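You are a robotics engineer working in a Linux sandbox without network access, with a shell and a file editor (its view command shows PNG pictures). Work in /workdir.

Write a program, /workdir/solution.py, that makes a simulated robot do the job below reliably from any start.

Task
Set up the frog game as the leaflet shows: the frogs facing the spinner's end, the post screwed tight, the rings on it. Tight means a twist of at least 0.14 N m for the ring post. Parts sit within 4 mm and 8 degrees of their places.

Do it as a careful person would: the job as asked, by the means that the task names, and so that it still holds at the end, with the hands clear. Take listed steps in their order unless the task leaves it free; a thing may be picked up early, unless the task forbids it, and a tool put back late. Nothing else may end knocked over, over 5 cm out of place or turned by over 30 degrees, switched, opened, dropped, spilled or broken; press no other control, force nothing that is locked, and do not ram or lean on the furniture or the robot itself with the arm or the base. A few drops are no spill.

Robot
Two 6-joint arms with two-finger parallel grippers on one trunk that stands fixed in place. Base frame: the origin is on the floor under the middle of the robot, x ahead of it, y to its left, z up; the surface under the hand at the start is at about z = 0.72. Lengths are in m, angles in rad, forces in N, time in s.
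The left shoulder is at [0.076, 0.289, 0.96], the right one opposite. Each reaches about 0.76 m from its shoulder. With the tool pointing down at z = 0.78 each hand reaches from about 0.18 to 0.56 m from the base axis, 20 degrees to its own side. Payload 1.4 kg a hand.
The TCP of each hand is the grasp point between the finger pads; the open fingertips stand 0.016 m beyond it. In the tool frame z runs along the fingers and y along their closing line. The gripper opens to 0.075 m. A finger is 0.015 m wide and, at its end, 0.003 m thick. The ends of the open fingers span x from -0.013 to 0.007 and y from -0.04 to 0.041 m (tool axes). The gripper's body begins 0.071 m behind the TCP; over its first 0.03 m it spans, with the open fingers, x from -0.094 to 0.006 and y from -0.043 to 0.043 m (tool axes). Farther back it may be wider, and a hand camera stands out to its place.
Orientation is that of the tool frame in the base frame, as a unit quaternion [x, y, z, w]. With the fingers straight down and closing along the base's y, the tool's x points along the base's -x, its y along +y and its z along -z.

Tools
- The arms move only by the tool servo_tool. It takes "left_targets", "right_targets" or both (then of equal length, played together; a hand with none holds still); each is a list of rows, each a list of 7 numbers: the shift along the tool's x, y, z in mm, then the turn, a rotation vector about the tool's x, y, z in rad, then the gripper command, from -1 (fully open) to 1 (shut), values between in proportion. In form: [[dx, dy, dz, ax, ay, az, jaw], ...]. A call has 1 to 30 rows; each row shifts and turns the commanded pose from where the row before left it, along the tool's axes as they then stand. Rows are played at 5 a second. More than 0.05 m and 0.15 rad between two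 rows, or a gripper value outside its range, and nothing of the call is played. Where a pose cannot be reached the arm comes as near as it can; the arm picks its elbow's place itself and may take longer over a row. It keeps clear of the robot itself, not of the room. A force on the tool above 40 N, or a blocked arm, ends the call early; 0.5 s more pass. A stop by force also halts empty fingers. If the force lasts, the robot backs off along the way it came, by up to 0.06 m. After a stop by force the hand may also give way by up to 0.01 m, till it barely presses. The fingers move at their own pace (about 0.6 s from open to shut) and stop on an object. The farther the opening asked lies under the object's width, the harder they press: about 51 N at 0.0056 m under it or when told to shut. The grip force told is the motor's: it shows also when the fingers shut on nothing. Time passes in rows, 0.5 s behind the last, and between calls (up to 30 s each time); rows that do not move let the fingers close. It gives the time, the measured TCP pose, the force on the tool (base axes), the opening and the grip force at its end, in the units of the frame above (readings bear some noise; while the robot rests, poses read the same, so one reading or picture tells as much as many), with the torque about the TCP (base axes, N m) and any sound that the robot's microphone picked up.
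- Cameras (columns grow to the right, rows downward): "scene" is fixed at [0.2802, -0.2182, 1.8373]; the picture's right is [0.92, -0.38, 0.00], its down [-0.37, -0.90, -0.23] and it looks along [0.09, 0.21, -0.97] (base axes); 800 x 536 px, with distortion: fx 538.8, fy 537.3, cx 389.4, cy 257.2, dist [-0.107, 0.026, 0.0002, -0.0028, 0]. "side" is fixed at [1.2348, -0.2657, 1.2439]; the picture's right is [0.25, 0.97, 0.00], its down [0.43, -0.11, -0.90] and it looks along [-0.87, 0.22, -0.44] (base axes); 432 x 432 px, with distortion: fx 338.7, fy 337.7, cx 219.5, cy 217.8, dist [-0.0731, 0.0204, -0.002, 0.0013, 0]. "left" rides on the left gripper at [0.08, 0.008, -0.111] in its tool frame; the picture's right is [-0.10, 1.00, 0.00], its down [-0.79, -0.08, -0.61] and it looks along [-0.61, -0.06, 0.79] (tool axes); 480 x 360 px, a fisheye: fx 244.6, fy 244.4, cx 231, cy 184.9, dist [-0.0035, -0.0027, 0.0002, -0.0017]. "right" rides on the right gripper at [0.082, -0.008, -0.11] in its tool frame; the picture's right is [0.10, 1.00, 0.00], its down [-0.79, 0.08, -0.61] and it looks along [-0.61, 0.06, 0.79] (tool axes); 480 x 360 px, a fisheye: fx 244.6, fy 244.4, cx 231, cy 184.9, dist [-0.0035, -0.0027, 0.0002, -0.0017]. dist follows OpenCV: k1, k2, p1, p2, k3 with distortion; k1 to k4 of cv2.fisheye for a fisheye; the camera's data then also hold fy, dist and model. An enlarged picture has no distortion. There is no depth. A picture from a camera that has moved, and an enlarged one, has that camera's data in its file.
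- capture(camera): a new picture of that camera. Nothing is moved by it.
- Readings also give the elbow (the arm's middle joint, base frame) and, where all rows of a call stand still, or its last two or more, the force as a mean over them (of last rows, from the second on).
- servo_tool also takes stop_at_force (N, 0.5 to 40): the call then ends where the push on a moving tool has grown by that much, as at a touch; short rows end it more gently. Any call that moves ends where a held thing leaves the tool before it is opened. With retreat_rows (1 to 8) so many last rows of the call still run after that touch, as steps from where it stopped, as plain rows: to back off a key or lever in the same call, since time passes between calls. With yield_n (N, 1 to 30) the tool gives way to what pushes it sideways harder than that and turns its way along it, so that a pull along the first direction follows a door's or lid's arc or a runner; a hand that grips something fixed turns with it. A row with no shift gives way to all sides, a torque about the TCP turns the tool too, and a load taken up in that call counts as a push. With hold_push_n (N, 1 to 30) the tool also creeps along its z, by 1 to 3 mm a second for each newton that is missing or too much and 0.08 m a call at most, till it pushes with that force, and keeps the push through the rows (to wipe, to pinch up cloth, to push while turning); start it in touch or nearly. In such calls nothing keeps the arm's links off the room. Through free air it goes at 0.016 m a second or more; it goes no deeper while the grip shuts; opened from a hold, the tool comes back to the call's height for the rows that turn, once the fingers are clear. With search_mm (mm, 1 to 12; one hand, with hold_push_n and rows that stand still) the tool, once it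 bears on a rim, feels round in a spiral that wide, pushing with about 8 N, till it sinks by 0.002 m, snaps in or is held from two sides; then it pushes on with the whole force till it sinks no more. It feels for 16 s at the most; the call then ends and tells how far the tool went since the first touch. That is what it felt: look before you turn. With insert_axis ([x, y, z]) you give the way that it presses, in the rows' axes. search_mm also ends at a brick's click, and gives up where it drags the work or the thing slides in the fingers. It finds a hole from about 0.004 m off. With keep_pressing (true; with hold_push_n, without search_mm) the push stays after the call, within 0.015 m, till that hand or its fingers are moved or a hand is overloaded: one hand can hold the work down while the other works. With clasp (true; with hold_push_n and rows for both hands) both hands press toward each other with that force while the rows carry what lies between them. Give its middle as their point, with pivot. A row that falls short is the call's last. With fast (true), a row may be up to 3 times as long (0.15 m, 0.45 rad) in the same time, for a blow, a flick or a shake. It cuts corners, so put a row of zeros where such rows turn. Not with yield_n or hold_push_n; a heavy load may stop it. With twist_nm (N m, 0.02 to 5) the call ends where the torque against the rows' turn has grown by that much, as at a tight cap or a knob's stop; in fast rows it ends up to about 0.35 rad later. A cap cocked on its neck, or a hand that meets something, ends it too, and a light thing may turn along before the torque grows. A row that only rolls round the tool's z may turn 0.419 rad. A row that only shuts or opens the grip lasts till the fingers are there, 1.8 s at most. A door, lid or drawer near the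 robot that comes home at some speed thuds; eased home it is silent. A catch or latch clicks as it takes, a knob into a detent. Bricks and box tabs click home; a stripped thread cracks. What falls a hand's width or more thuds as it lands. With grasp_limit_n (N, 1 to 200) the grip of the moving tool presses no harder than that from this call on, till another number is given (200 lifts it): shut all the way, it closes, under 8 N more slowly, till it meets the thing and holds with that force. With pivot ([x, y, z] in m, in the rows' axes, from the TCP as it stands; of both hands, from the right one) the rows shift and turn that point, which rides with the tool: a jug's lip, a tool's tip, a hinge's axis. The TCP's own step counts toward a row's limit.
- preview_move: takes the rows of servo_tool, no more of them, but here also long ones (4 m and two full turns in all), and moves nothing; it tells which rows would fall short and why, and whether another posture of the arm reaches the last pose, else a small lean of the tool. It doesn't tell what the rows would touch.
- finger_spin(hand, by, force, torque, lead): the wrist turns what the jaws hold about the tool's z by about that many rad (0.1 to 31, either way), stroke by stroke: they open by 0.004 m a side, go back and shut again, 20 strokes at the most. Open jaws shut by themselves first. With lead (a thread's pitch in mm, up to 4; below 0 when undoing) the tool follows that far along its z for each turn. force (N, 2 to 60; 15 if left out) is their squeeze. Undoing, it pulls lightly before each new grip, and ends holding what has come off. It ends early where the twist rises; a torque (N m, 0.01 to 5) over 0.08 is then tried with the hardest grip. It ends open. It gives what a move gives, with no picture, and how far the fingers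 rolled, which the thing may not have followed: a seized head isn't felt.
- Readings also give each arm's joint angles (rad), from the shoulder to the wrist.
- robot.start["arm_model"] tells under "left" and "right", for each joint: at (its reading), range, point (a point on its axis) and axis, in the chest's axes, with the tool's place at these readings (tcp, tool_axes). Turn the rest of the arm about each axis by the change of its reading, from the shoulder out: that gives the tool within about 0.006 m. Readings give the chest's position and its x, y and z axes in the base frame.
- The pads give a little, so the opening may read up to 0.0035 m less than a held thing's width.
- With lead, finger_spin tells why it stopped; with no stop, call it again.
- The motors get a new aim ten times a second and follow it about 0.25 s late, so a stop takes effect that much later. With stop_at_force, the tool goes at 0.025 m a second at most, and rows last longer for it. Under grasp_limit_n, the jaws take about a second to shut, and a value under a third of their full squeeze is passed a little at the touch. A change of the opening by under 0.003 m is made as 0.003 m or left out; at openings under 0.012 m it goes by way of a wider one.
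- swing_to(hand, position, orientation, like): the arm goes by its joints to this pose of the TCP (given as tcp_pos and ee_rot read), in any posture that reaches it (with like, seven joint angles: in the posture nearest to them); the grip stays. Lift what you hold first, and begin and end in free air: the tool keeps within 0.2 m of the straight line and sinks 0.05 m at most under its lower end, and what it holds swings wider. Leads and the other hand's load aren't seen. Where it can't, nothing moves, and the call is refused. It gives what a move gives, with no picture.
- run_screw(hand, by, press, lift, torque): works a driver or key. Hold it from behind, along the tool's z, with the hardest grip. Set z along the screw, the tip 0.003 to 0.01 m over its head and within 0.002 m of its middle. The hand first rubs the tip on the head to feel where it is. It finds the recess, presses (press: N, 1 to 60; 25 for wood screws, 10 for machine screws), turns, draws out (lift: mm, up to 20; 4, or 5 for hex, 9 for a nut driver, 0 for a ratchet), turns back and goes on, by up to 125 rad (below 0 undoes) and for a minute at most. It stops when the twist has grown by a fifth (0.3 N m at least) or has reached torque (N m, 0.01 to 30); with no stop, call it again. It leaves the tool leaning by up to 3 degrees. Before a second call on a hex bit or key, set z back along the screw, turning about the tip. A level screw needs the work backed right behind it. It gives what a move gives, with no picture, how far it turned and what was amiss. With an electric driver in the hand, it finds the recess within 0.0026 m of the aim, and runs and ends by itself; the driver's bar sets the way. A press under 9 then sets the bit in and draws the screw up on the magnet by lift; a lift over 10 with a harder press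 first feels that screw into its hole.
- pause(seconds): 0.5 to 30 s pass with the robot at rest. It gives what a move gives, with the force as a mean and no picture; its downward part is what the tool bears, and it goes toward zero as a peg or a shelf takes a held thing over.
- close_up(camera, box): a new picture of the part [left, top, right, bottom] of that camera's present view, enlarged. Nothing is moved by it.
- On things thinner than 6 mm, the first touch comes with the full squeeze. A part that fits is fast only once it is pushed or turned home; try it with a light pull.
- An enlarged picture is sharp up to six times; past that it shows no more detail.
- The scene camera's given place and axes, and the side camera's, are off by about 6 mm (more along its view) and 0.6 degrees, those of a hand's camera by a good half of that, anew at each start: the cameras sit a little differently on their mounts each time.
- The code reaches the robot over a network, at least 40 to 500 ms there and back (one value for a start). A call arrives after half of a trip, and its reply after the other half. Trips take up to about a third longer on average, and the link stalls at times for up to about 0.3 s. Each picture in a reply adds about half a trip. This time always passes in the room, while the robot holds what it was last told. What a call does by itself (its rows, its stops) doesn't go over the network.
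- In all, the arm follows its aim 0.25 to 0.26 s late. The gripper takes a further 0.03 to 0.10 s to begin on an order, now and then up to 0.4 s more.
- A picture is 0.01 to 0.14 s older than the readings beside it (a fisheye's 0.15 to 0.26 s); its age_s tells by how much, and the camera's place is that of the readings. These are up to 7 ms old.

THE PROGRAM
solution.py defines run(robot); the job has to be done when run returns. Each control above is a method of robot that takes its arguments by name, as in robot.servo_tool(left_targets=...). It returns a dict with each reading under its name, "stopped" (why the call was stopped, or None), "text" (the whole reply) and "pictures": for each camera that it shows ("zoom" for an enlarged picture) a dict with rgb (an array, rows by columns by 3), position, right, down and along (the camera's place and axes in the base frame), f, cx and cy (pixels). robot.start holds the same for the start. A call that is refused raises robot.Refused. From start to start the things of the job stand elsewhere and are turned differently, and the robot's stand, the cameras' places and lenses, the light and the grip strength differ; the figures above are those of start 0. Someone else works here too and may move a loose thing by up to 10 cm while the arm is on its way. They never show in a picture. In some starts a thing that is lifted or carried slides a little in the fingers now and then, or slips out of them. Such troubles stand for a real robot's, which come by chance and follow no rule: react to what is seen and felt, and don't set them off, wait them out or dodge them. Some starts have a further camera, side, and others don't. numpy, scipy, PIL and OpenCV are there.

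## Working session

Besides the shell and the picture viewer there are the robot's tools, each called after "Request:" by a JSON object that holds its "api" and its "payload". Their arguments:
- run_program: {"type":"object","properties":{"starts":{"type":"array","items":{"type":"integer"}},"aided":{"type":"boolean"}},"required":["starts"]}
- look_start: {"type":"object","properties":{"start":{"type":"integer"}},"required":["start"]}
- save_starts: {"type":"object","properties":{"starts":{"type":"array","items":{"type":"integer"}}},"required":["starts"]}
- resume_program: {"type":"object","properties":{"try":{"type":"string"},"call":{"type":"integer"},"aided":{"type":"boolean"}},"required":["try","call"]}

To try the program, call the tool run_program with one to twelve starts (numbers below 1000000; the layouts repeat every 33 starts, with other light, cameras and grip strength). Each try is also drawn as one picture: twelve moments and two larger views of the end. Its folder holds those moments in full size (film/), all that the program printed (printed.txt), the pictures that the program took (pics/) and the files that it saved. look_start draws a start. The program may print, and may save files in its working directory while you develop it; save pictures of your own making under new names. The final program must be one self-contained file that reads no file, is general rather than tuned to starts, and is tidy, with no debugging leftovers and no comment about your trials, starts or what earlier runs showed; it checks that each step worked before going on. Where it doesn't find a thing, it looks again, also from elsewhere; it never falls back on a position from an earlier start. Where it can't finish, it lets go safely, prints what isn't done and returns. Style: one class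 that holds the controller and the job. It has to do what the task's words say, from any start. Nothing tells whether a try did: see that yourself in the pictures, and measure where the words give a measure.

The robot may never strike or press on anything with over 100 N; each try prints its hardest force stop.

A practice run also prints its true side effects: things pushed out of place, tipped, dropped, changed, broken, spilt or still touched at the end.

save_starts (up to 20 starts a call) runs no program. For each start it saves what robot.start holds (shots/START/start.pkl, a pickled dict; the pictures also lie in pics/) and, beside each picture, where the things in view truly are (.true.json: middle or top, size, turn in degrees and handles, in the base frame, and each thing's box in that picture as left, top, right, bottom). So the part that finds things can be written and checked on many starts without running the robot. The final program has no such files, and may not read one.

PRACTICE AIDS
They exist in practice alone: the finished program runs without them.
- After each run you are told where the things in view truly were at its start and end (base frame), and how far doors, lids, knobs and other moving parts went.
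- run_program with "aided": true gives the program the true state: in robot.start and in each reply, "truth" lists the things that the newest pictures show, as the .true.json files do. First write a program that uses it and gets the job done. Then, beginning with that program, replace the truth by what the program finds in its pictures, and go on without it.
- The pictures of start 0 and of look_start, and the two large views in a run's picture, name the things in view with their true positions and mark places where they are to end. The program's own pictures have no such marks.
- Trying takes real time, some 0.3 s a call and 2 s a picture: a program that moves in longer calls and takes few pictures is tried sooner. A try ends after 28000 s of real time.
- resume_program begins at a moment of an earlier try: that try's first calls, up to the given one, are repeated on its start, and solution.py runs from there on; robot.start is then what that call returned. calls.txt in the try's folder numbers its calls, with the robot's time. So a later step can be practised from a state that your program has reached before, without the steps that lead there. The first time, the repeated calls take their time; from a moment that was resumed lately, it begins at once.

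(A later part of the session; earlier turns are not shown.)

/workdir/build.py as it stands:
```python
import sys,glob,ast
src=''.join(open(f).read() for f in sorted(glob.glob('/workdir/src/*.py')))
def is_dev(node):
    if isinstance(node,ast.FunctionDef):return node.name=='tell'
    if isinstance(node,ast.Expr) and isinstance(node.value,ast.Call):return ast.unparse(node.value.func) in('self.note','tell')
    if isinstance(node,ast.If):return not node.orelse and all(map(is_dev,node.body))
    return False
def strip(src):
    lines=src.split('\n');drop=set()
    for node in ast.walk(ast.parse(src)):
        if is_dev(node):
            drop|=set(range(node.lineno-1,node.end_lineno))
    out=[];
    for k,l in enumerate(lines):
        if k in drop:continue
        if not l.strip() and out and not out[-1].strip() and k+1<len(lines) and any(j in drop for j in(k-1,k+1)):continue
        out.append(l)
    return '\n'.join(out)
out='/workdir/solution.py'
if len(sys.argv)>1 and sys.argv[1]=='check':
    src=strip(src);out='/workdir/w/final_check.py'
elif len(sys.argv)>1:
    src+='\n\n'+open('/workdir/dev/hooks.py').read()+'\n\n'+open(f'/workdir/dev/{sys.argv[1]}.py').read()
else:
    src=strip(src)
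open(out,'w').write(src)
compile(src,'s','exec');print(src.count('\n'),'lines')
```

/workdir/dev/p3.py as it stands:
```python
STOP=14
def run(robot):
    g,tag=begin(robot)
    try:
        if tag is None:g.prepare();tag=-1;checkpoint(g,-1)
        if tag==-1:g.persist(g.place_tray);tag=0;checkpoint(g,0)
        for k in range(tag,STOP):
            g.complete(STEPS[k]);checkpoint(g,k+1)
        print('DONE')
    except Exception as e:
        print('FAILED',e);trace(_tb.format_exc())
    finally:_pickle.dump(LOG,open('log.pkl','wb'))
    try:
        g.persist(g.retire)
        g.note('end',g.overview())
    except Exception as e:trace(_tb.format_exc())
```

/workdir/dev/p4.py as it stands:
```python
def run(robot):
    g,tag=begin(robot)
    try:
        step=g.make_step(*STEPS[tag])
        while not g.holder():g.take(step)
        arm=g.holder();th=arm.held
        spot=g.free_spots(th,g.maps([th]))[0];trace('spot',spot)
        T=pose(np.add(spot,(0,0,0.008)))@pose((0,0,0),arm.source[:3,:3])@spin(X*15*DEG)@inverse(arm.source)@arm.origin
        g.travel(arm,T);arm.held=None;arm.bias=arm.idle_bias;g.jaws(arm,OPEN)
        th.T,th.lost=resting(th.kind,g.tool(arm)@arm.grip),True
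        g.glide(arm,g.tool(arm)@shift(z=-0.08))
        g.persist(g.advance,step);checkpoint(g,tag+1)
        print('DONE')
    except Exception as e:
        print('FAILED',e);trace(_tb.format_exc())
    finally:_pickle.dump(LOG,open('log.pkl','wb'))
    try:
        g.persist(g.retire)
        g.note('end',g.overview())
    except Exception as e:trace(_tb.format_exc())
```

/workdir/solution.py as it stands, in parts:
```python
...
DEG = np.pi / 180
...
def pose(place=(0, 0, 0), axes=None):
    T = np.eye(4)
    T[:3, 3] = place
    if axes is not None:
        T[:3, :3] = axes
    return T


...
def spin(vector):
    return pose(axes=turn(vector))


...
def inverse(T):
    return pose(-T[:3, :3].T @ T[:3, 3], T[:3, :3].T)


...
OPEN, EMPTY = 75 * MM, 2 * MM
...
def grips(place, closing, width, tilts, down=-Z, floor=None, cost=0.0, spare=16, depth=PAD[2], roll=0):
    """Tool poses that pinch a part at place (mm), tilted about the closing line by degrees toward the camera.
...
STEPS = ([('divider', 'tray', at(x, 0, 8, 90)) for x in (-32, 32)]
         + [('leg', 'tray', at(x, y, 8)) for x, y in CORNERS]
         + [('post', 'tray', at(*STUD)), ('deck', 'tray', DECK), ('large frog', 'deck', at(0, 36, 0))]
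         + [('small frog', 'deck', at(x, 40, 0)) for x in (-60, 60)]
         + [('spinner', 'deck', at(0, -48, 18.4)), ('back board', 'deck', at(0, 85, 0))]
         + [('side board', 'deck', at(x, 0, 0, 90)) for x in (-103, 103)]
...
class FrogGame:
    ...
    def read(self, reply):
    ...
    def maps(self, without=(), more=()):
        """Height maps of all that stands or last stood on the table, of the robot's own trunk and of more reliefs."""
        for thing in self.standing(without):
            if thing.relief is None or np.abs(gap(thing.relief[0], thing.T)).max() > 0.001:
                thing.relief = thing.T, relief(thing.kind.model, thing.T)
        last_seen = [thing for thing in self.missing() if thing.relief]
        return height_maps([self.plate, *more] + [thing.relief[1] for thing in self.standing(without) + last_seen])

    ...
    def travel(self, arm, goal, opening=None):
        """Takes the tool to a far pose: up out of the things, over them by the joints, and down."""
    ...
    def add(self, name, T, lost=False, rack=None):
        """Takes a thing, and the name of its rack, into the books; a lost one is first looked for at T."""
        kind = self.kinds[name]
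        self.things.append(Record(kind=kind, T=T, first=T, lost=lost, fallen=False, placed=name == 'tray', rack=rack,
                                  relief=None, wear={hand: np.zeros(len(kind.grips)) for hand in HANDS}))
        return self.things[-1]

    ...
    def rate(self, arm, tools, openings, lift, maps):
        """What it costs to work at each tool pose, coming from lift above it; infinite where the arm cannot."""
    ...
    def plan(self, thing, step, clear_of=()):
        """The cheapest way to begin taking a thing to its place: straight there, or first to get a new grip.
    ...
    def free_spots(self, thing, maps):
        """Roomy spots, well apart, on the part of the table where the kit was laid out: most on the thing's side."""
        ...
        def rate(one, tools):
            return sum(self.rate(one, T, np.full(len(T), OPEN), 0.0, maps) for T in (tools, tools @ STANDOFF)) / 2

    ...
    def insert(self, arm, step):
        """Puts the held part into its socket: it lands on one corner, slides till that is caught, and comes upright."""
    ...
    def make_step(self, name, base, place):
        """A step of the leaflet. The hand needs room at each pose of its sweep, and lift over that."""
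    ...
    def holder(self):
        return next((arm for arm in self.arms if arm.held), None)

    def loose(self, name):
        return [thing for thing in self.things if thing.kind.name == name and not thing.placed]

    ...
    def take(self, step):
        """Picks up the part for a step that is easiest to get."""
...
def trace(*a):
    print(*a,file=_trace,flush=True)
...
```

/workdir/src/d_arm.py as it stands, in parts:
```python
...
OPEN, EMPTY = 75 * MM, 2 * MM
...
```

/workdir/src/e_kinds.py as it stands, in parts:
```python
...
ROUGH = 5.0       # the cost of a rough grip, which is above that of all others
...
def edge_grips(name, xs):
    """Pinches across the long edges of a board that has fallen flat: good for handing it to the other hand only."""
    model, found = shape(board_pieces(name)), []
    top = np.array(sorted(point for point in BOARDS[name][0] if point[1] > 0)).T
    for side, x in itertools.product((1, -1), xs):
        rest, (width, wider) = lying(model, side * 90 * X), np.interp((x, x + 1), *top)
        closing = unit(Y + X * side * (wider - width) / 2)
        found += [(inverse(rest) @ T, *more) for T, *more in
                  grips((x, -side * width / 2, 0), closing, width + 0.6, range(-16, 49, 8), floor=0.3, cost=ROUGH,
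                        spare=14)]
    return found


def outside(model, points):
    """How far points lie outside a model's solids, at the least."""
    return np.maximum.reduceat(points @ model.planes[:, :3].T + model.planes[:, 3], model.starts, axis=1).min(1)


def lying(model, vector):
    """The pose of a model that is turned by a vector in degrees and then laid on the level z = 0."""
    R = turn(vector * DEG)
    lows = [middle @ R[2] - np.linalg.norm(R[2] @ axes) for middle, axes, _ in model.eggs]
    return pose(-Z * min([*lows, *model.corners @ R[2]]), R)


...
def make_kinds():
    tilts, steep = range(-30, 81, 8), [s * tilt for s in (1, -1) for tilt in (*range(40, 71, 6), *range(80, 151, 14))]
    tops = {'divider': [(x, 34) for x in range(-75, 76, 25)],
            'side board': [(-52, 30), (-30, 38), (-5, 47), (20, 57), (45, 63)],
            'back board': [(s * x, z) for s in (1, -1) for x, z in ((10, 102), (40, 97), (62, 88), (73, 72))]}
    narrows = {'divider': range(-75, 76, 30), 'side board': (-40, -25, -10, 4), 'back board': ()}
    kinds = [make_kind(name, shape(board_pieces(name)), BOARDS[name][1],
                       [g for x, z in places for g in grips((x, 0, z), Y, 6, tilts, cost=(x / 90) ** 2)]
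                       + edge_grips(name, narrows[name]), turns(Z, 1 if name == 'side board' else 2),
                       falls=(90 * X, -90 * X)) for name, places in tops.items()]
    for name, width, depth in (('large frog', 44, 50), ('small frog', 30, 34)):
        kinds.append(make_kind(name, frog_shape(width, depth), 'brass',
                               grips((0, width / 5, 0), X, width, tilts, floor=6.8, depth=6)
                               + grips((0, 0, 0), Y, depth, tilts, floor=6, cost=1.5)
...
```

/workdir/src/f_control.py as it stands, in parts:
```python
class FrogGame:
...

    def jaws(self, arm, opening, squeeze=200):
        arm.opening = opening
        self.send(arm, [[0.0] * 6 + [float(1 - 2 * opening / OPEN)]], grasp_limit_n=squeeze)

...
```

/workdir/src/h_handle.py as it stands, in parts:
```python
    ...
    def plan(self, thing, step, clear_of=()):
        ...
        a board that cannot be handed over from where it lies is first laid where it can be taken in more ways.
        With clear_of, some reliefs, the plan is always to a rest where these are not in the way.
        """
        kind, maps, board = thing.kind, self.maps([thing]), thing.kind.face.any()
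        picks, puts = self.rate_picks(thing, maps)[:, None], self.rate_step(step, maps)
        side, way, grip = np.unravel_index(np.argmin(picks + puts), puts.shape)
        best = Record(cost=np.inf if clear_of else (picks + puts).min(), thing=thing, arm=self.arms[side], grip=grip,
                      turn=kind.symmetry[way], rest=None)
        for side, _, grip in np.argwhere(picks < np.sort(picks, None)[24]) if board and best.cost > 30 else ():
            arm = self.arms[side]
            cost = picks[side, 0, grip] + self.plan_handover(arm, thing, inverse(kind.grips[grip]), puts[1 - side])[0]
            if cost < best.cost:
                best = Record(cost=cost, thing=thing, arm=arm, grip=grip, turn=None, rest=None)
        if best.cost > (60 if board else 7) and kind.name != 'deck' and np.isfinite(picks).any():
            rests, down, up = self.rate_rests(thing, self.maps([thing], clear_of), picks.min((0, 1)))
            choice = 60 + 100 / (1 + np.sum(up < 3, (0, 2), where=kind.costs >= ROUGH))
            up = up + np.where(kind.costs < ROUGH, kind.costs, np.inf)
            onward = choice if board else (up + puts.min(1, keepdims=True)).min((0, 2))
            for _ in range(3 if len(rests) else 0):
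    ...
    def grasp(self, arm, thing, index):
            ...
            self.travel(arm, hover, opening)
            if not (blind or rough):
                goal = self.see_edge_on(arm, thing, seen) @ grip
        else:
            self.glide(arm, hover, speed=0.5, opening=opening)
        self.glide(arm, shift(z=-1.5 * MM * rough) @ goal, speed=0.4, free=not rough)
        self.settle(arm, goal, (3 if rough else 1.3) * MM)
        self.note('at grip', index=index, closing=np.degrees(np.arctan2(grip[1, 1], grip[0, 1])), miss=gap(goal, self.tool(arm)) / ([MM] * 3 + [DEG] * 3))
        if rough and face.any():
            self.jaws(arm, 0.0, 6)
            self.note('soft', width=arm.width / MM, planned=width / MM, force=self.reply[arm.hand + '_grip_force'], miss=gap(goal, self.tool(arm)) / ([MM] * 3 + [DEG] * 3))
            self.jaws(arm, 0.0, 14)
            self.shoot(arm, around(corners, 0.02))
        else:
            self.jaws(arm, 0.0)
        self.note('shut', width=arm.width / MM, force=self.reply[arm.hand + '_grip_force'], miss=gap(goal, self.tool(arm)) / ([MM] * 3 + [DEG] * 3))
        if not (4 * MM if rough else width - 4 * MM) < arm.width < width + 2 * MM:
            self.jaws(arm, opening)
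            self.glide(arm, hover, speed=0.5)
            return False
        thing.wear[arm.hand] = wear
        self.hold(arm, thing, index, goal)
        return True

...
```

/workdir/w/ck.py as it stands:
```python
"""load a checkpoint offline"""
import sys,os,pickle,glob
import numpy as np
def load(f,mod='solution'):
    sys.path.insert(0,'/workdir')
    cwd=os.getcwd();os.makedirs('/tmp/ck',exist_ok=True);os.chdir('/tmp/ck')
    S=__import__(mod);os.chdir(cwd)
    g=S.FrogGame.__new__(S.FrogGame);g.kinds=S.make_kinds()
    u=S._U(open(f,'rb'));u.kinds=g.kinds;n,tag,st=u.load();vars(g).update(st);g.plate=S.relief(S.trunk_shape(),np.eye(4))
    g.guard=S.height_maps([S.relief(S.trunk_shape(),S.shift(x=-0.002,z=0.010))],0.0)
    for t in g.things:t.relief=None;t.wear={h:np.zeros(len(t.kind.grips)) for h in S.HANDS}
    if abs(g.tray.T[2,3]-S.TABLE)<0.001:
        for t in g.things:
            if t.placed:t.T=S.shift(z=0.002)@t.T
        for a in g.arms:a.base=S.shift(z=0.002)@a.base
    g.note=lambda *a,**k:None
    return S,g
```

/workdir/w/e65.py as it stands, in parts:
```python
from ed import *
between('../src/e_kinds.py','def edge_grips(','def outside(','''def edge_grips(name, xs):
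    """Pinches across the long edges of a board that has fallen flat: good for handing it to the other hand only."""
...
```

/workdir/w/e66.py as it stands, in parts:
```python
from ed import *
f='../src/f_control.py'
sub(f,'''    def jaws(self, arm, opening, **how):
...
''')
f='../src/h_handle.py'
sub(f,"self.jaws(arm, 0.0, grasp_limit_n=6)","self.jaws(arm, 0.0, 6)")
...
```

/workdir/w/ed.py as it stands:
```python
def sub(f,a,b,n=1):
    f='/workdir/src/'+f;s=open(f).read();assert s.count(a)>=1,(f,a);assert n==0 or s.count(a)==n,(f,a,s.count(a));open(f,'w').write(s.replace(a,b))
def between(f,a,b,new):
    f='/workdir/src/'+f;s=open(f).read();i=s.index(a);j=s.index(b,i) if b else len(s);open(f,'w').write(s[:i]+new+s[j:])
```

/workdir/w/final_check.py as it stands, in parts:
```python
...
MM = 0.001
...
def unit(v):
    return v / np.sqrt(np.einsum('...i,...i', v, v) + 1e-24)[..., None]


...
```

Request:
{"api": "resume_program", "payload": {"try": "061_start25", "call": 476}}

```text
start 25: the program ran to its end; ended at 1159 s after 27 calls; force stops 0; side effects: rana side0 is still touched; picture: runs/064_start25/film.png
truly, at the start (base frame, m): green game deck middle [0.489, 0.416, 0.76], turned -84.0 degrees; blue lane divider middle [0.517, -0.056, 0.748], turned 0.0 degrees; red side board middle [0.517, -0.132, 0.763], turned 0.0 degrees; blue lane divider middle [0.517, -0.094, 0.748], turned 0.0 degrees; red side board middle [0.516, -0.17, 0.763], turned 0.0 degrees; yellow back board middle [0.516, -0.208, 0.783], turned 0.0 degrees; game leg middle [0.336, 0.427, 0.77], turned -104.0 degrees; game leg middle [0.323, 0.377, 0.77], turned -104.0 degrees; game leg middle [0.31, 0.326, 0.77], turned -104.0 degrees; game leg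 middle [0.297, 0.276, 0.77], turned -104.0 degrees; large brass frog middle [0.649, 0.024, 0.749], turned 40.0 degrees; small brass frog middle [0.484, -0.36, 0.742], turned 90.0 degrees; small brass frog middle [0.285, -0.347, 0.742], turned 64.0 degrees; paddle spinner middle [0.483, -0.271, 0.73], turned 136.0 degrees; brass throwing ring middle [0.333, -0.105, 0.724], turned -137.0 degrees; brass throwing ring middle [0.369, -0.35, 0.724], turned 179.0 degrees
truly, at the end (base frame, m): green game deck middle [0.454, 0.101, 0.823], turned -90.0 degrees; blue lane divider middle [0.454, 0.132, 0.752], turned 0.0 degrees; red side board middle [0.349, -0.203, 0.849], turned -1.0 degrees; blue lane divider middle [0.454, 0.068, 0.752], turned 0.0 degrees; red side board middle [0.516, -0.169, 0.763], turned 0.0 degrees; yellow back board middle [0.539, 0.1, 0.87], turned 90.0 degrees; game leg middle [0.538, 0.203, 0.775], turned 180.0 degrees; game leg middle [0.372, 0.204, 0.775], turned 90.0 degrees; large brass frog middle [0.49, 0.1, 0.842], turned -90.0 degrees; small brass frog middle [0.494, 0.041, 0.835], turned -90.0 degrees; small brass frog middle [0.494, 0.161, 0.835], turned -90.0 degrees; paddle spinner middle [0.405, 0.102, 0.832], turned 90.0 degrees; brass throwing ring middle [0.333, -0.105, 0.724], turned -137.0 degrees; brass throwing ring middle [0.369, -0.35, 0.724], turned 179.0 degrees; brass throwing ring middle [0.258, -0.077, 0.724], turned 125.0 degrees; ring post middle [0.326, 0.016, 0.761], turned -1.0 degrees
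FAILED the left hand has met something
```

```bash
cd /workdir; cat runs/064_start25/trace.txt | cut -c1-220
```

```text
resumed /workdir/runs/061_start25/ck_0476_13_1097.00.pkl
[476 1097s] plan side board hand=left cost=3.3 rest=False tilt=50.0 rough=False
[480 1118s] locate side board sup=0.99 n=194 sh=0.93 off=[ 0.17 -0.7   0.78 -0.15  0.06  0.3 ]
[482 1124s] edge-on sup=0.67 n=122 sh=1.00 off=[0.52 2.72 0.69 0.5  0.04 0.79]
[487 1132s] at grip index=28 closing=90.0 miss=[ 0.12 -0.78 -0.2   0.2  -0.02 -0.18]
[488 1134s] shut width=5.1 force=55.9 miss=[ 0.63 -0.82 -0.05  0.2   0.02 -0.14]
spot (np.float64(0.34500000000000003), np.float64(-0.18100000000000005), 0.72)
Traceback (most recent call last):
  File "solution.py", line 2572, in run
    g.travel(arm,T);arm.held=None;arm.bias=arm.idle_bias;g.jaws(arm,OPEN)
    ~~~~~~~~^^^^^^^
  File "solution.py", line 1290, in travel
    self.follow(arm, path, np.interp(room_along(path), (0.005, 0.03), (0.4, 1.0)), opening)
    ~~~~~~~~~~~^^^^^^^^^^^^^^^^^^^^^^^^^^^^^^^^^^^^^^^^^^^^^^^^^^^^^^^^^^^^^^^^^^^^^^^^^^^^
  File "solution.py", line 1175, in follow
    self.learn(arm)
    ~~~~~~~~~~^^^^^
  File "solution.py", line 1161, in learn
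    raise RuntimeError(f'the {arm.hand} hand has met something')
RuntimeError: the left hand has met something

[491 1145s] TROUBLE the left arm was stopped: out of reach 
[493 1149s] TROUBLE the left arm was stopped: out of reach 
[495 1153s] TROUBLE the left arm was stopped: out of reach 
[497 1156s] TROUBLE the left arm was stopped: out of reach 
Traceback (most recent call last):
  File "solution.py", line 2581, in run
    g.persist(g.retire)
    ~~~~~~~~~^^^^^^^^^^
  File "solution.py", line 2433, in persist
    self.recover()
    ~~~~~~~~~~~~^^
  File "solution.py", line 2426, in recover
    self.put_back(arm)
    ~~~~~~~~~~~~~^^^^^
  File "solution.py", line 1926, in put_back
    self.travel(arm, self.reach_over(arm, arm.origin, 0.05))
    ~~~~~~~~~~~^^^^^^^^^^^^^^^^^^^^^^^^^^^^^^^^^^^^^^^^^^^^^
  File "solution.py", line 1290, in travel
    self.follow(arm, path, np.interp(room_along(path), (0.005, 0.03), (0.4, 1.0)), opening)
    ~~~~~~~~~~~^^^^^^^^^^^^^^^^^^^^^^^^^^^^^^^^^^^^^^^^^^^^^^^^^^^^^^^^^^^^^^^^^^^^^^^^^^^^
  File "solution.py", line 1173, in follow
    self.play(arm, np.array([np.interp(ends, way, column) for column in path.T]).T, openings=opening)
    ~~~~~~~~~^^^^^^^^^^^^^^^^^^^^^^^^^^^^^^^^^^^^^^^^^^^^^^^^^^^^^^^^^^^^^^^^^^^^^^^^^^^^^^^^^^^^^^^^
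  File "solution.py", line 1130, in play
    self.send(arm, self.rows(arm, aims, loads, openings))
    ~~~~~~~~~^^^^^^^^^^^^^^^^^^^^^^^^^^^^^^^^^^^^^^^^^^^^
  File "solution.py", line 1139, in send
    raise RuntimeError(f"the {arm.hand} arm was stopped: {reply['stopped'] or 'out of reach'}")
RuntimeError: the left arm was stopped: out of reach
```

```bash
cd /workdir; python3 - <<'EOF'
import pickle,numpy as np
np.set_printoptions(precision=3,suppress=True,linewidth=170)
L=pickle.load(open('runs/064_start25/log.pkl','rb'))
for e in L[-4:]:
    r=e['reply'];print(e['n'],e['call'],len(e['kw'].get('left_targets',[])),r.get('left_tcp_pos'),r.get('left_joint angles'));print('   ',r['text'][:420].replace('\n',' | '))
EOF
tail -12 runs/064_start25/calls.txt | cut -c1-250; cat src/d_arm.py | sed -n 1,100p
```

```text
487 servo_tool 2 [0.4886, -0.1251, 0.7616] [0.913, 1.244, 0.0, 0.867, 0.483, 2.231, 0.731]
    clock: 1132.5 | left_tcp_pos: [0.4886, -0.1251, 0.7616] | left_ee_rot: [-0.005, 0.915, 0.027, 0.402] | left_contact_force: [1.9, -2.0, -1.0] | left_moment: [0.03, 0.02, -0.03] | left_gripper_width: 0.0219 | left_grip_force: 0.0 | left_joint angles: [0.913, 1.244, 0.0, 0.867, 0.483, 2.231, 0.731] | left_elbow: [0.2249, 0.0859, 1.0449] | right_tcp_pos: [0.1558, -0.5542, 1.0255] | right_ee_rot: [0.567, 0.804, -0.096, 0.15] | right_contact_fo
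488 servo_tool 1 [0.4885, -0.1256, 0.7616] [0.913, 1.246, 0.0, 0.866, 0.485, 2.232, 0.731]
    clock: 1133.8 | left_tcp_pos: [0.4885, -0.1256, 0.7616] | left_ee_rot: [-0.005, 0.915, 0.026, 0.402] | left_contact_force: [0.4, -0.1, -0.5] | left_mean force: [-0.98, 1.9, 0.21] | left_moment: [0.0, -0.01, 0.01] | left_gripper_width: 0.0051 | left_grip_force: 55.9 | left_joint angles: [0.913, 1.246, 0.0, 0.866, 0.485, 2.232, 0.731] | left_elbow: [0.2251, 0.086, 1.044] | right_tcp_pos: [0.1558, -0.5542, 1.0255] | right_ee_rot: [0.567, 0.8
489 servo_tool 9 [0.4901, -0.1226, 0.8185] [0.908, 1.154, 0.0, 0.817, 0.627, 2.227, 0.728]
    clock: 1136.5 | left_tcp_pos: [0.4901, -0.1226, 0.8185] | left_ee_rot: [-0.005, 0.916, 0.027, 0.4] | left_contact_force: [-4.4, 5.5, -0.2] | left_moment: [-0.11, -0.04, 0.05] | left_gripper_width: 0.0051 | left_grip_force: 55.9 | left_joint angles: [0.908, 1.154, 0.0, 0.817, 0.627, 2.227, 0.728] | left_elbow: [0.2209, 0.094, 1.067] | right_tcp_pos: [0.156, -0.554, 1.0255] | right_ee_rot: [0.566, 0.805, -0.096, 0.15] | right_contact_force:
490 servo_tool 20 [0.3253, -0.1935, 0.8533] [1.255, 1.344, 0.0, 0.283, 1.292, 2.414, 1.058]
    clock: 1142.7 | left_tcp_pos: [0.3253, -0.1935, 0.8533] | left_ee_rot: [0.043, 0.907, 0.07, 0.414] | left_contact_force: [-0.8, 2.5, 22.0] | left_moment: [-0.08, 3.32, 0.0] | left_gripper_width: 0.0051 | left_grip_force: 55.9 | left_joint angles: [1.255, 1.344, 0.0, 0.283, 1.292, 2.414, 1.058] | left_elbow: [0.1461, 0.0371, 1.02] | right_tcp_pos: [0.1558, -0.5539, 1.0252] | right_ee_rot: [0.567, 0.804, -0.096, 0.15] | right_contact_force:
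487 1132.5 s servo_tool
488 1133.8 s servo_tool
489 1136.5 s servo_tool
490 1142.7 s servo_tool
491 1145.0 s servo_tool
492 1147.2 s pause
493 1149.0 s servo_tool
494 1151.2 s pause
495 1152.6 s servo_tool
496 1154.8 s pause
497 1156.3 s servo_tool
498 1158.5 s pause
# ---------------------------------------------------------------- arms

HANDS = ('left', 'right')
SIDE = {'left': 1.0, 'right': -1.0}
DOWN = np.diag([-1.0, 1.0, -1.0])
SHOULDER_OUT, UPPER_ARM, FOREARM, WRIST_DROP = 0.02, 0.264, np.array([0.245, 0.06]), 0.074
WRIST_TO_TCP = np.array([0.044, 0.0, 0.1663])
JOINT_LOW = np.array([-2.58, -1.535, 0.035, -1.535, -1.535, -2.059])
JOINT_HIGH = np.array([2.58, 2.059, 3.054, 1.535, 1.535, 2.059])
PLAY = np.array([4.8, 7.0, 4.5, 3.2, 3.5, 3.0]) * 1e-3     # how far a joint trails its command
BACKLASH = np.array([1.8, 0, 0, 0, 0, 0]) * 1e-3           # the part of that which its reading does not show
STIFFNESS = np.array([80.0, 80.0, 80.0, 10.0, 10.0, 10.0])  # N m per rad
SIGHTING = np.repeat((1.0 * MM, 0.25 * DEG), 3)             # how well a look at the tray tells the tool's pose
OPEN, EMPTY = 75 * MM, 2 * MM


def arm_base(hand):
    return np.array([0.06, 0.3 * SIDE[hand], 0.96])


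def trunk_shape():
    """The room round the robot's trunk and shoulders that a hand has to keep out of."""
    return shape([box((0, 170), (-460, 460), (0, 868), 'black', edges=False)]
                 + [rod((60, y, 0), (60, y, 1020), 68, 'black') for y in (-300, 300)])


def joints_read(reply, hand):
    """The six joint angles of a reply, counted the same way round for both arms."""
    q, s = reply[hand + '_joint angles'], SIDE[hand]
    return np.array([-s * q[0], q[1], q[3], q[4], s * (q[5] - np.pi / 2), s * q[6]])


def arm_chain(hand, q):
    """The tool's pose for joint angles q, and a point on each joint's axis with that axis."""
    R = turn(Z * q[0])
    across = R[:, 1]
    shoulder = arm_base(hand) + SHOULDER_OUT * R[:, 0]
    elbow = shoulder + R @ turn(Y * q[1]) @ (Z * UPPER_ARM)
    bend = elbow + R @ turn(Y * (q[1] + q[2] - np.pi / 2)) @ [FOREARM[0], 0, FOREARM[1]]
    R = R @ turn(Y * (q[1] + q[2] + q[3] - np.pi))
    wrist = bend - WRIST_DROP * R[:, 2]
    rolled = R @ turn(X * q[4]) @ turn(Z * q[5])
    axes = rolled @ DOWN
    return (pose(wrist + axes @ WRIST_TO_TCP, axes), np.array([arm_base(hand), shoulder, elbow, bend, wrist, wrist]),
            np.array([Z, across, across, across, R[:, 0], rolled[:, 2]]))


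def arm_joints(hand, T, offsets=np.zeros(6)):
    """Joint readings for tool poses (one or a stack), and the room left before a limit: about rad, below 0 if none."""
    wrist = T[..., :3, 3] - T[..., :3, :3] @ WRIST_TO_TCP - arm_base(hand)
    swing = np.arctan2(wrist[..., 1], wrist[..., 0])
    c, s = np.cos(swing)[..., None], np.sin(swing)[..., None]
    R = T[..., :3, :3] @ DOWN
    row0, row1, row2 = c * R[..., 0, :] + s * R[..., 1, :], c * R[..., 1, :] - s * R[..., 0, :], R[..., 2, :]
    pitch = np.arctan2(row0[..., 2], row2[..., 2])
    lean, roll = -np.arcsin(np.clip(row1[..., 2], -1, 1)), np.arctan2(row1[..., 0], row1[..., 1])
    out = np.hypot(wrist[..., 0], wrist[..., 1]) - SHOULDER_OUT + WRIST_DROP * np.sin(pitch)
    up = wrist[..., 2] + WRIST_DROP * np.cos(pitch)
    span, fore = np.hypot(out, up), np.linalg.norm(FOREARM)
    fold = np.arccos(np.clip((span ** 2 - UPPER_ARM ** 2 - fore ** 2) / (2 * UPPER_ARM * fore), -1, 1))
    lift = np.arctan2(out, up) - np.arctan2(fore * np.sin(fold), UPPER_ARM + fore * np.cos(fold))
    elbow = fold + np.arctan2(FOREARM[1], FOREARM[0])
    q = np.stack([swing, lift, elbow, pitch + np.pi - lift - elbow, lean, roll], -1)
    room = np.minimum(np.minimum(q - JOINT_LOW, JOINT_HIGH - q) - np.abs(offsets), 2).min(-1)
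    bent = np.minimum((UPPER_ARM + fore - span) * 12, (fold - offsets[2] - 0.2) * 0.4)
    return q - offsets, np.minimum(room, bent)


def arm_slopes(hand, q, point):
    """How a point that rides on the tool shifts, and how the tool turns, with each joint (base axes)."""
    _, places, axes = arm_chain(hand, q)
    return np.r_[np.cross(axes, point - places).T, axes.T]


def error_slopes(hand, q):
    """How the tool's pose changes, in units of SIGHTING, with the joints' offsets and the base's shift and tilt."""
    point = arm_chain(hand, q)[0][:3, 3]
    tilts = np.r_[np.cross([X, Y], point - arm_base(hand)).T, np.eye(3, 2)]
    return np.c_[arm_slopes(hand, q, point), np.eye(6, 3), tilts] / SIGHTING[:, None]


def pose_read(reply, hand):
    return pose(reply[hand + '_tcp_pos'], Rotation.from_quat(reply[hand + '_ee_rot']).as_matrix())


def row_length(A, B):
    """The way from A to B in longest rows."""
    step = gap(A, B)
    return max(np.linalg.norm(step[:3]) / 0.044, np.linalg.norm(step[3:]) / 0.135)


def paced(total):
    """Where rows end along a way of total length: a soft start, at most 1 a row and a very soft end."""
    for count in itertools.count(2):
        k = np.arange(count)
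        steps = np.minimum(np.minimum(1, 0.6 * (k + 1)), 0.06 * 3.0 ** k[::-1])
        if steps.sum() >= total:
            return np.cumsum(steps) * total / steps.sum()
```

```bash
cd /workdir; python3 - <<'EOF'
s=open('dev/p4.py').read()
a=s.index("        spot=g.free");b=s.index("        g.travel(arm,T)")
s=s[:a]+'''        maps=g.maps([th]);best=None
        for spot in g.free_spots(th,maps):
          for yaw in range(-60,61,15):
            for lean in (15,-15):
              P=pose(np.add(spot,(0,0,0.008)))@spin(Z*yaw*DEG)@pose((0,0,0),arm.source[:3,:3])@spin(X*lean*DEG)
              T=P@inverse(arm.source)@arm.origin
              c=g.rate(arm,T[None],np.array([OPEN]),0.05,maps)[0]+3*np.linalg.norm(np.subtract(spot[:2],(0.38,-0.25)))
              if best is None or c<best[0]:best=c,T,spot,yaw
        trace('drop',best);T=best[1]
        if not np.isfinite(best[0]):raise RuntimeError('no drop')
'''+s[b:]
s=s.replace("        while not g.holder():g.take(step)\n","        for t in g.loose('side board'):t.wear['left']+=9\n        while not g.holder():g.take(step)\n")
open('dev/p4.py','w').write(s)
EOF
python3 build.py p4; cat > w/an27.py <<'EOF'
import sys,glob,time;sys.path.insert(0,'/workdir/w')
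from ck import *
S,g=load(glob.glob('/workdir/runs/061_start25/ck_*_13_*.pkl')[0]);step=g.make_step(*S.STEPS[13])
from solution import *
for t in g.loose('side board'):t.wear['left']+=9
p=min((g.plan(t,step) for t in g.loose('side board')),key=lambda p:p.cost);print(p.cost,p.arm.hand,p.grip,p.turn is not None)
th,arm=p.thing,p.arm;maps=g.maps([th]);best=None
for spot in g.free_spots(th,maps):
  for yaw in range(-60,61,15):
    for lean in (15,-15):
      P=pose(np.add(spot,(0,0,0.008)))@spin(Z*yaw*DEG)@pose((0,0,0),th.T[:3,:3])@spin(X*lean*DEG)
      T=P@th.kind.grips[p.grip]
      c=g.rate(arm,T[None],np.array([OPEN]),0.05,maps)[0]+3*np.linalg.norm(np.subtract(spot[:2],(0.38,-0.25)))
      if best is None or c<best[0]:best=c,T,spot,yaw
print(best)
EOF
python3 w/an27.py
```

```text
2592 lines
4.8101472521727695 right 54 True
(np.float64(1.7200562837114208), array([[-0.47,  0.49,  0.73,  0.39],
       [ 0.01,  0.83, -0.56, -0.25],
       [-0.88, -0.26, -0.39,  0.78],
       [ 0.  ,  0.  ,  0.  ,  1.  ]]), (np.float64(0.399), np.float64(-0.267), 0.72), -30)
```

Request:
{"api": "resume_program", "payload": {"try": "061_start25", "call": 476}}

```text
start 25: the program ran to its end; ended at 1422 s after 99 calls; force stops 0; side effects: none; picture: runs/065_start25/film.png
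truly, at the start (base frame, m): green game deck middle [0.489, 0.416, 0.76], turned -84.0 degrees; blue lane divider middle [0.517, -0.056, 0.748], turned 0.0 degrees; red side board middle [0.517, -0.132, 0.763], turned 0.0 degrees; blue lane divider middle [0.517, -0.094, 0.748], turned 0.0 degrees; red side board middle [0.516, -0.17, 0.763], turned 0.0 degrees; yellow back board middle [0.516, -0.208, 0.783], turned 0.0 degrees; game leg middle [0.336, 0.427, 0.77], turned -104.0 degrees; game leg middle [0.323, 0.377, 0.77], turned -104.0 degrees; game leg middle [0.31, 0.326, 0.77], turned -104.0 degrees; game leg middle [0.297, 0.276, 0.77], turned -104.0 degrees; large brass frog middle [0.649, 0.024, 0.749], turned 40.0 degrees; small brass frog middle [0.484, -0.36, 0.742], turned 90.0 degrees; small brass frog middle [0.285, -0.347, 0.742], turned 64.0 degrees; paddle spinner middle [0.483, -0.271, 0.73], turned 136.0 degrees; brass throwing ring middle [0.333, -0.105, 0.724], turned -137.0 degrees; brass throwing ring middle [0.369, -0.35, 0.724], turned 179.0 degrees
truly, at the end (base frame, m): green game deck middle [0.454, 0.101, 0.823], turned -90.0 degrees; blue lane divider middle [0.454, 0.132, 0.752], turned 0.0 degrees; red side board middle [0.454, 0.204, 0.85], turned 0.0 degrees; blue lane divider middle [0.454, 0.068, 0.752], turned 0.0 degrees; red side board middle [0.517, -0.169, 0.763], turned 0.0 degrees; yellow back board middle [0.538, 0.1, 0.87], turned 90.0 degrees; game leg middle [0.538, 0.203, 0.775], turned 180.0 degrees; game leg middle [0.537, -0.003, 0.775], turned 180.0 degrees; game leg middle [0.371, -0.002, 0.775], turned 180.0 degrees; game leg middle [0.372, 0.204, 0.775], turned 90.0 degrees; large brass frog middle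 [0.49, 0.101, 0.842], turned -90.0 degrees; small brass frog middle [0.494, 0.041, 0.835], turned -90.0 degrees; small brass frog middle [0.494, 0.161, 0.835], turned -90.0 degrees; paddle spinner middle [0.405, 0.102, 0.832], turned 90.0 degrees; brass throwing ring middle [0.333, -0.105, 0.724], turned -137.0 degrees; brass throwing ring middle [0.369, -0.35, 0.724], turned 179.0 degrees
DONE
```

```bash
cd /workdir; cat runs/065_start25/trace.txt | cut -c1-220
```

```text
resumed /workdir/runs/061_start25/ck_0476_13_1097.00.pkl
[476 1097s] plan side board hand=right cost=4.81 rest=False tilt=66.0 rough=False
[478 1106s] locate side board sup=0.99 n=190 sh=0.91 off=[-2.41 -2.94 -1.19 -0.12  0.26  0.01]
[480 1112s] edge-on sup=0.76 n=110 sh=0.92 off=[0.84 2.61 0.85 0.13 0.06 0.28]
[482 1116s] at grip index=54 closing=90.0 miss=[ 0.37 -0.43  0.99  0.04  0.02  0.06]
[483 1117s] shut width=5.1 force=56.2 miss=[ 0.39 -0.46  0.47  0.01 -0.08  0.19]
drop (np.float64(1.750768657462258), array([[-0.48,  0.49,  0.73,  0.37],
       [ 0.01,  0.83, -0.55, -0.21],
       [-0.88, -0.26, -0.4 ,  0.78],
       [ 0.  ,  0.  ,  0.  ,  1.  ]]), (np.float64(0.369), np.float64(-0.22699999999999998), 0.72), -30)
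[489 1134s] locate side board sup=0.26 n=208 sh=1.00 off=[  2.1  -17.29  -0.92  -0.05   0.44  -4.91]
[489 1134s] spot side board sup=0.82 n=206 sh=1.00 at=[ 372.05 -228.    723.  ]
[489 1134s] plan side board hand=right cost=22.84 rest=False tilt=48.0 rough=True
[491 1157s] locate side board sup=0.68 n=145 sh=0.97 off=[-3.48 -4.05 -8.22  3.04 -0.76 -3.02]
[493 1164s] at grip index=151 closing=180.0 miss=[-0.11 -0.48  0.31 -0.14 -0.26  0.13]
[494 1166s] soft width=42.6 planned=45.89 force=9.5 miss=[-1.45  1.67  1.11 -0.41 -0.58  0.26]
[496 1168s] shut width=42.6 force=10.4 miss=[-1.45  1.67  1.11 -0.41 -0.58  0.26]
[497] REPLY stopped in row 3 (right hand): the held thing left the tool; the commanded pose is now the measured one []
[498 1172s] TROUBLE the right arm was stopped: stopped in row 3 (right hand): the held thing left the tool; the commanded pose is now the measured one 
[501 1179s] locate side board sup=0.71 n=182 sh=0.88 off=[ 2.7  -4.75  1.05  2.87  2.11 -1.  ]
[501 1179s] plan side board hand=right cost=22.87 rest=False tilt=48.0 rough=True
[503 1200s] locate side board sup=0.65 n=177 sh=0.86 off=[-1.19 -5.64  0.2   3.66  0.79 -2.74]
[505 1207s] at grip index=151 closing=180.0 miss=[ 1.34  1.66  0.52 -0.15  0.1  -0.05]
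[506 1210s] soft width=42.6 planned=45.89 force=4.9 miss=[ 1.45  1.9   0.67 -0.1   0.09  0.1 ]
[508 1211s] shut width=41.1 force=8.8 miss=[-0.38  1.44  0.81  0.18 -0.62  0.05]
[509] REPLY stopped in row 1 (right hand): the held thing left the tool; the commanded pose is now the measured one []
[510 1215s] TROUBLE the right arm was stopped: stopped in row 1 (right hand): the held thing left the tool; the commanded pose is now the measured one 
[513 1222s] locate side board sup=0.96 n=181 sh=0.88 off=[ 6.67 -1.03 -2.74  1.89  6.43 -0.67]
[513 1222s] plan side board hand=right cost=22.79 rest=False tilt=48.0 rough=True
[515 1243s] locate side board sup=0.96 n=189 sh=0.93 off=[-0.55 -0.36  0.05  3.58  0.78 -0.99]
[517 1249s] at grip index=151 closing=180.0 miss=[-1.32 -0.1   0.93 -0.13 -0.27 -0.28]
[518 1254s] soft width=0.0 planned=45.89 force=4.6 miss=[-0.56  0.31  3.07 -0.01 -0.58 -0.33]
[520 1255s] shut width=0.0 force=5.1 miss=[-0.6   0.82  2.66 -0.09 -0.6  -0.33]
[522 1259s] plan side board hand=right cost=24.41 rest=False tilt=32.0 rough=True
[524 1283s] locate side board sup=1.00 n=139 sh=0.93 off=[31.03  1.48 10.83 -0.09 11.1  -0.05]
[524 1283s] plan side board hand=right cost=24.37 rest=False tilt=32.0 rough=True
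[526 1294s] locate side board sup=1.00 n=150 sh=1.00 off=[-0.57  0.46 -0.85 -0.21  0.86  0.1 ]
[530 1304s] at grip index=149 closing=180.0 miss=[-0.89  1.99  0.16 -0.29 -0.13  0.01]
[531 1308s] soft width=0.0 planned=45.89 force=42.3 miss=[-0.09 -0.08 -0.27  0.24 -0.27 -0.14]
[533 1309s] shut width=0.0 force=42.7 miss=[-0.25 -0.5  -0.08  0.32 -0.25 -0.12]
[535 1313s] plan side board hand=right cost=25.58 rest=False tilt=48.0 rough=True
[537 1327s] locate side board sup=1.00 n=128 sh=0.85 off=[29.21  0.84  7.97 -0.14 11.73  0.19]
[537 1327s] plan side board hand=right cost=26.67 rest=False tilt=0.0 rough=True
[539 1336s] locate side board sup=1.00 n=150 sh=1.00 off=[ 0.77 -0.2  -0.61 -0.05  1.04  0.14]
[541 1341s] at grip index=168 closing=180.0 miss=[ 1.1  -0.36 -0.07 -0.21  0.08  0.11]
[542 1343s] soft width=62.1 planned=62.23 force=8.2 miss=[ 1.43  0.33 -0.38 -0.22  0.1   0.1 ]
[544 1344s] shut width=62.1 force=16.3 miss=[ 1.02  0.16 -0.4  -0.2   0.15  0.08]
[545 1347s] plan handover cost=21.41 index=9 put=1.9 tool=[ 0.35  0.71 -0.61  0.36 -0.04  1.02] take=[ 0.28 -0.71 -0.65  0.33  0.01  1.04]
[547 1352s] held side board sup=0.99 n=126 sh=0.77 off=[ 1.77  0.5   1.02  0.11 -0.28  0.1 ] slid=False
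[550 1359s] edge-on sup=1.00 n=32 sh=1.00 off=[ 0.16 -0.6   1.34 -0.24  0.29 -0.3 ]
[552 1364s] passed width=5.1 miss=[ 1.04 -0.25  0.21  0.14  0.22  0.01]
[557 1377s] held side board sup=0.99 n=26 sh=0.81 off=[ 0.78  0.    0.33  0.22 -0.03  0.03] slid=False
[557 1377s] locate deck sup=0.90 n=196 sh=0.26 off=[ 2.32 -0.23  0.3  -0.09  0.35  0.35]
[559 1384s] locate deck sup=0.82 n=568 sh=0.39 off=[-0.41 -1.25  0.79  0.22  0.21 -0.48]
[560 1391s] watch sup=0.95 n=197 sh=0.88 off=[ 0.1  -0.64  0.47 -0.87 -0.36 -0.05]
[562 1393s] held side board sup=0.95 n=26 sh=0.81 off=[ 0.34  0.46  0.1   0.56 -0.08 -0.04] slid=False
[562 1393s] locate deck sup=0.86 n=184 sh=0.27 off=[-0.61  1.25  0.6   0.02  0.29  0.07]
[563 1396s] over     low=[-4.27 -2.37 14.15] high=[-4.13 -4.34 19.74] rot=[-19.86  -2.29  -1.29] sides=[-1  1]
[564 1397s] landed   low=[-2.57 -2.31  7.38] high=[-2.45 -4.43 12.49] rot=[-19.99  -2.07  -1.32] sides=[-1  1]
[565 1400s] corner   low=[ 3.88 -0.36  6.69] high=[ 4.01 -4.08 11.1 ] rot=[-20.35  -1.63  -1.97] sides=[-1  1]
[566 1402s] level    low=[3.26 0.05 8.96] high=[ 3.32 -3.76  8.71] rot=[-20.34   0.41  -1.64] sides=[-1  1]
[567 1404s] edge     low=[2.18 0.06 6.12] high=[ 2.18 -0.27  4.95] rot=[-19.74   0.54  -0.05] sides=[-1  1]
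[568 1406s] upright  low=[3.7  0.54 3.41] high=[3.73 0.37 0.64] rot=[ 0.28  1.22 -0.08] sides=[-1  1]
[569 1407s] home     low=[ 2.    0.01 -0.4 ] high=[ 2.    0.14 -1.19] rot=[-0.04  0.35  0.06] sides=[-1  1]
[573 1415s] locate deck sup=0.77 n=400 sh=0.28 off=[ 0.99 -1.99  0.01  0.03  0.01 -0.32]
[573 1415s] inspect sup=0.92 n=146 sh=0.65 off=[-0.07 -0.18 -0.1  -0.02 -0.08  0.3 ]
[573 1415s]   other sup=0.92 n=147 sh=0.66 off=[ 0.05 -0.36  0.17 -0.4  -0.35  0.39] z=[0.09 0.52 0.19] astray=False
== checkpoint 14 call 573 cpu 128
[575 1421s] end 
```

```bash
cd /workdir/w; cat > e67.py <<'EOF'
from ed import *
f='../src/e_kinds.py'
sub(f,'''    for side, x in itertools.product((1, -1), xs):
        rest, (width, wider)''','''    for side, x, tilt in itertools.product((1, -1), xs, range(-16, 25, 8)):
        rest, (width, wider) = lying(model, side * 90 * X), np.interp((x, x + 1), *top)
        closing, cost = unit(Y + X * side * (wider - width) / 2), ROUGH + (tilt / 10) ** 2 + (x / 25) ** 2
        found += [(inverse(rest) @ T, *more) for T, *more in
                  grips((x, -side * width / 2, 0), closing, width + 0.6, [tilt], floor=0.3, cost=cost, spare=14)]
    return found
@@@''')
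s=open(f).read();a=s.index('@@@');b=s.index('def outside(');open(f,'w').write(s[:a]+'\n\n'+s[b:])
sub(f,"{'divider': range(-75, 76, 30), 'side board': (-40, -25, -10, 4), 'back board': ()}","{'divider': range(-48, 49, 16), 'side board': (-40, -28, -16, -6, 4), 'back board': ()}")
f='../src/h_handle.py'
between(f,"        if rough and face.any():\n","        self.note('shut'","""        for squeeze in SOFT_PINCH if rough and face.any() else [FULL_SQUEEZE]:
            self.jaws(arm, 0.0, squeeze)
""")
sub(f,'''        for side, _, grip in np.argwhere(picks < np.sort(picks, None)[24]) if board and best.cost > 30 else ():
            arm = self.arms[side]
''','''        for side, _, grip in np.argwhere(picks < np.sort(picks, None)[24]) if board and best.cost > 30 else ():
            arm = self.arms[side]
''')
sub('../src/f_control.py',"squeeze=200","squeeze=FULL_SQUEEZE")
sub('../src/d_arm.py',"OPEN, EMPTY = 75 * MM, 2 * MM\n","OPEN, EMPTY = 75 * MM, 2 * MM\nFULL_SQUEEZE, SOFT_PINCH = 200, (6, 14)  # limits of the grip in N: none, and those for a board's edges, one by one\n")
EOF
python3 e67.py; cd ..; sed -n '/^def edge_grips/,/^def outside/p' src/e_kinds.py; sed -i 's/^STOP=14/STOP=19/' dev/p3.py; python3 build.py p3; cat w/full.py; cat w/drop.py
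```

```text
def edge_grips(name, xs):
    """Pinches across the long edges of a board that has fallen flat: good for handing it to the other hand only."""
    model, found = shape(board_pieces(name)), []
    top = np.array(sorted(point for point in BOARDS[name][0] if point[1] > 0)).T
    for side, x, tilt in itertools.product((1, -1), xs, range(-16, 25, 8)):
        rest, (width, wider) = lying(model, side * 90 * X), np.interp((x, x + 1), *top)
        closing, cost = unit(Y + X * side * (wider - width) / 2), ROUGH + (tilt / 10) ** 2 + (x / 25) ** 2
        found += [(inverse(rest) @ T, *more) for T, *more in
                  grips((x, -side * width / 2, 0), closing, width + 0.6, [tilt], floor=0.3, cost=cost, spare=14)]
    return found


def outside(model, points):
2574 lines
from stress import *
def tilt(p):return np.degrees(np.arccos(-(p.thing.T@p.thing.kind.grips[p.grip])[2,2]))
def full(s):
    t0=time.time();g.home=g.tray.T;out=[f'{(g.tray.T[:2,3]*1e3).round()}'];bad=0
    for k in range(4):
        p=g.plan_drag()
        if p is None:break
        g.tray.T=dragged(g.tray.T,p.point,p.way);out.append(f"DRAG{p.arm.hand[0]}{np.linalg.norm(p.way)*1e3:.0f}")
    if k:out.append(f'{((g.tray.T-g.home)[:2,3]*1e3).round()} {np.degrees(gap(g.home,g.tray.T)[5]):.0f}')
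    for i,row in enumerate(STEPS):
        for _ in range(5 if not g.deck.placed else 0):
            p=g.plan_rescue()
            if p is None:break
            out.append(f'RESCUE {p.thing.kind.name}');p.thing.T=p.rest
        step=g.make_step(*row);txt='';loose=g.loose(row[0])
        if not loose:continue
        for k in range(4):
            plan=min((g.plan(t,step) for t in loose),key=lambda p:p.cost)
            if not np.isfinite(plan.cost):
                maps=g.maps([plan.thing]);bad+=1
                txt+='['+''.join(a.hand[0] for a,p in zip(g.arms,g.rate_picks(plan.thing,maps)) if np.isfinite(p).any())+''.join(a.hand[0].upper() for a,p in zip(g.arms,g.rate_step(step,maps)) if np.isfinite(p).any())+f' {(apply(plan.thing.T,step.kind.middle)[:2]*1e3).round()}]';break
            txt+=f"{plan.arm.hand[0]}{plan.cost:.0f}/{tilt(plan):.0f}"+'R'*int(step.kind.costs[plan.grip]>=ROUGH)
            if plan.rest is None:break
            plan.thing.T=plan.rest;txt+='>';loose=[plan.thing]
        if plan.cost>4.5 or 'R' in txt or '-v' in sys.argv:out.append(row[0][:2]+':'+txt)
        plan.thing.T=step.base.T@step.seat;plan.thing.placed=True
    print(s,'BAD' if bad else 'ok',f'{time.time()-t0:.0f}s',' '.join(out),flush=True)
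if __name__=='__main__':
    for s in eval(sys.argv[2]):
        rng=np.random.default_rng(s)
        for a in g.arms:a.offsets=rng.normal(0,1,6)*[0.005,0.01,0.005,0.05,0.02,0.05]
        (world if sys.argv[1]=='real' else random_world)(s);full(s)
"""drop small parts near their source in real checkpoints and see whether a plan exists"""
import sys,glob,time;sys.path.insert(0,'/workdir/w')
from ck import *
name=sys.argv[1];tag={'large frog':8,'small frog':9,'spinner':11,'post':6,'ring':15,'leg':2}[name];N=int(sys.argv[2])
files=sorted(glob.glob(f'/workdir/runs/06*/ck_*_{tag}_*.pkl')+glob.glob(f'/workdir/runs/05[6-9]*/ck_*_{tag}_*.pkl'))
seen={};[seen.setdefault(int(f.split('_start')[1].split('/')[0])%33,f) for f in files[::-1]]
S=None;tot=bad=rough=0;rng=np.random.default_rng(0);t0=time.time()
for lay,f in sorted(seen.items()):
    S,g=load(f);g.in_vain=[]
    for t in g.things:t.wear={h:np.zeros(len(t.kind.grips)) for h in S.HANDS}
    L=[t for t in g.loose(name) if not t.lost]
    if not L:continue
    th=L[0];k=th.kind;T0=th.T;maps=g.maps([th]);out=''
    for i in range(N):
        for _ in range(200):
            poses=(k.rests+k.falls);rest=poses[rng.integers(len(poses))]
            p=T0[:2,3]+rng.normal(0,0.04,2)+rng.uniform(0,0.7)*(g.tray.T[:2,3]-T0[:2,3])*rng.integers(2)
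            T=S.pose((*p,S.TABLE))@S.spin(S.Z*rng.uniform(0,7))@S.shift(*-S.apply(rest,k.middle)[:2])@rest
            if S.headroom(maps,S.apply(T,k.skin)*(1,1,0)+(0,0,S.TABLE+0.001))[0].min()>0 and p[0]>0.22:break
        th.T=T;pk=g.rate_picks(th,maps);tot+=1
        if not np.isfinite(pk).any():
            bad+=1
            o=[t for t in g.things if t.kind.name in S.SMALL_PARTS and not t.placed and t is not th and np.isfinite(g.rate_picks(th,g.maps([th,t]))).any()]
            b=[t for t in g.things if t.kind.name in S.BOARDS and not t.placed]
            out+=f' X{(p*1e3).round()}r{[r is rest for r in poses].index(True)}'+'N'*bool(o)+'B'*bool(np.isfinite(g.rate_picks(th,g.maps([th]+b))).any())
        elif pk.min()>S.ROUGH+2:rough+=1
    print(lay,(g.tray.T[:2,3]*1e3).round(),out,flush=True)
print(name,'total',tot,'bad',bad,'rough',rough,f'{time.time()-t0:.0f}s')
```

```bash
cd /workdir; export OMP_NUM_THREADS=1; (timeout 110 python3 w/full.py real "range(26,33)" > w/o1.txt 2>&1 &); for p in post spinner ring; do timeout 35 python3 w/drop.py $p 4 2>&1 | grep -E "X|total|Error|line"; done; sleep 10; cat w/o1.txt
```

```text
3 [415.  95.]  X[280.  68.]r0
Traceback (most recent call last):
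  File "/workdir/w/full.py", line 32, in <module>
    (world if sys.argv[1]=='real' else random_world)(s);full(s)
    ~~~~~~~~~~~~~~~~~~~~~~~~~~~~~~~~~~~~~~~~~~~~~~~~^^^
  File "/workdir/w/plan.py", line 8, in world
    g.things=[];[g.add(n,T) for n,T in W[s]]
                                       ~^^^
KeyError: 26
```

```bash
cd /workdir; export OMP_NUM_THREADS=1; (timeout 75 python3 w/full.py real "range(0,12)" > w/o1.txt 2>&1 &); timeout 75 python3 w/full.py random "range(100,112)" > w/o2.txt 2>&1; cat w/o1.txt w/o2.txt | cut -c1-230; python3 build.py check; python3 w/lint.py; awk 'length>120{print FILENAME": "FNR": "$0}' w/final_check.py
```

```text
0 ok 24s [457.  -5.]
1 ok 21s [442.  60.]
2 ok 17s [515.  89.] DRAGl30 [-29.  -5.] 2 ba:r5/74
100 ok 41s [548.  94.] DRAGr40 DRAGl30 [-29. -23.] 1 ba:r20/58
101 ok 18s [566.  53.] DRAGr30 DRAGl10 [-35.  -8.] -3 ba:r5/74
2432 lines
never called __init__
write-only attrs []
undefined set()
self attrs {'mat', 'things', 'robot', 'guard', 'reply', 'in_vain', 'kinds', 'tray', 'arms', 'home', 'deck', 'scene', 'lenses', 'plate'}
w/final_check.py: 1940:                 good = np.flatnonzero(np.isfinite(offers) & (apart(np.r_[board, mine], apply(T @ STANDOFF, its)) > 0.015)
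```

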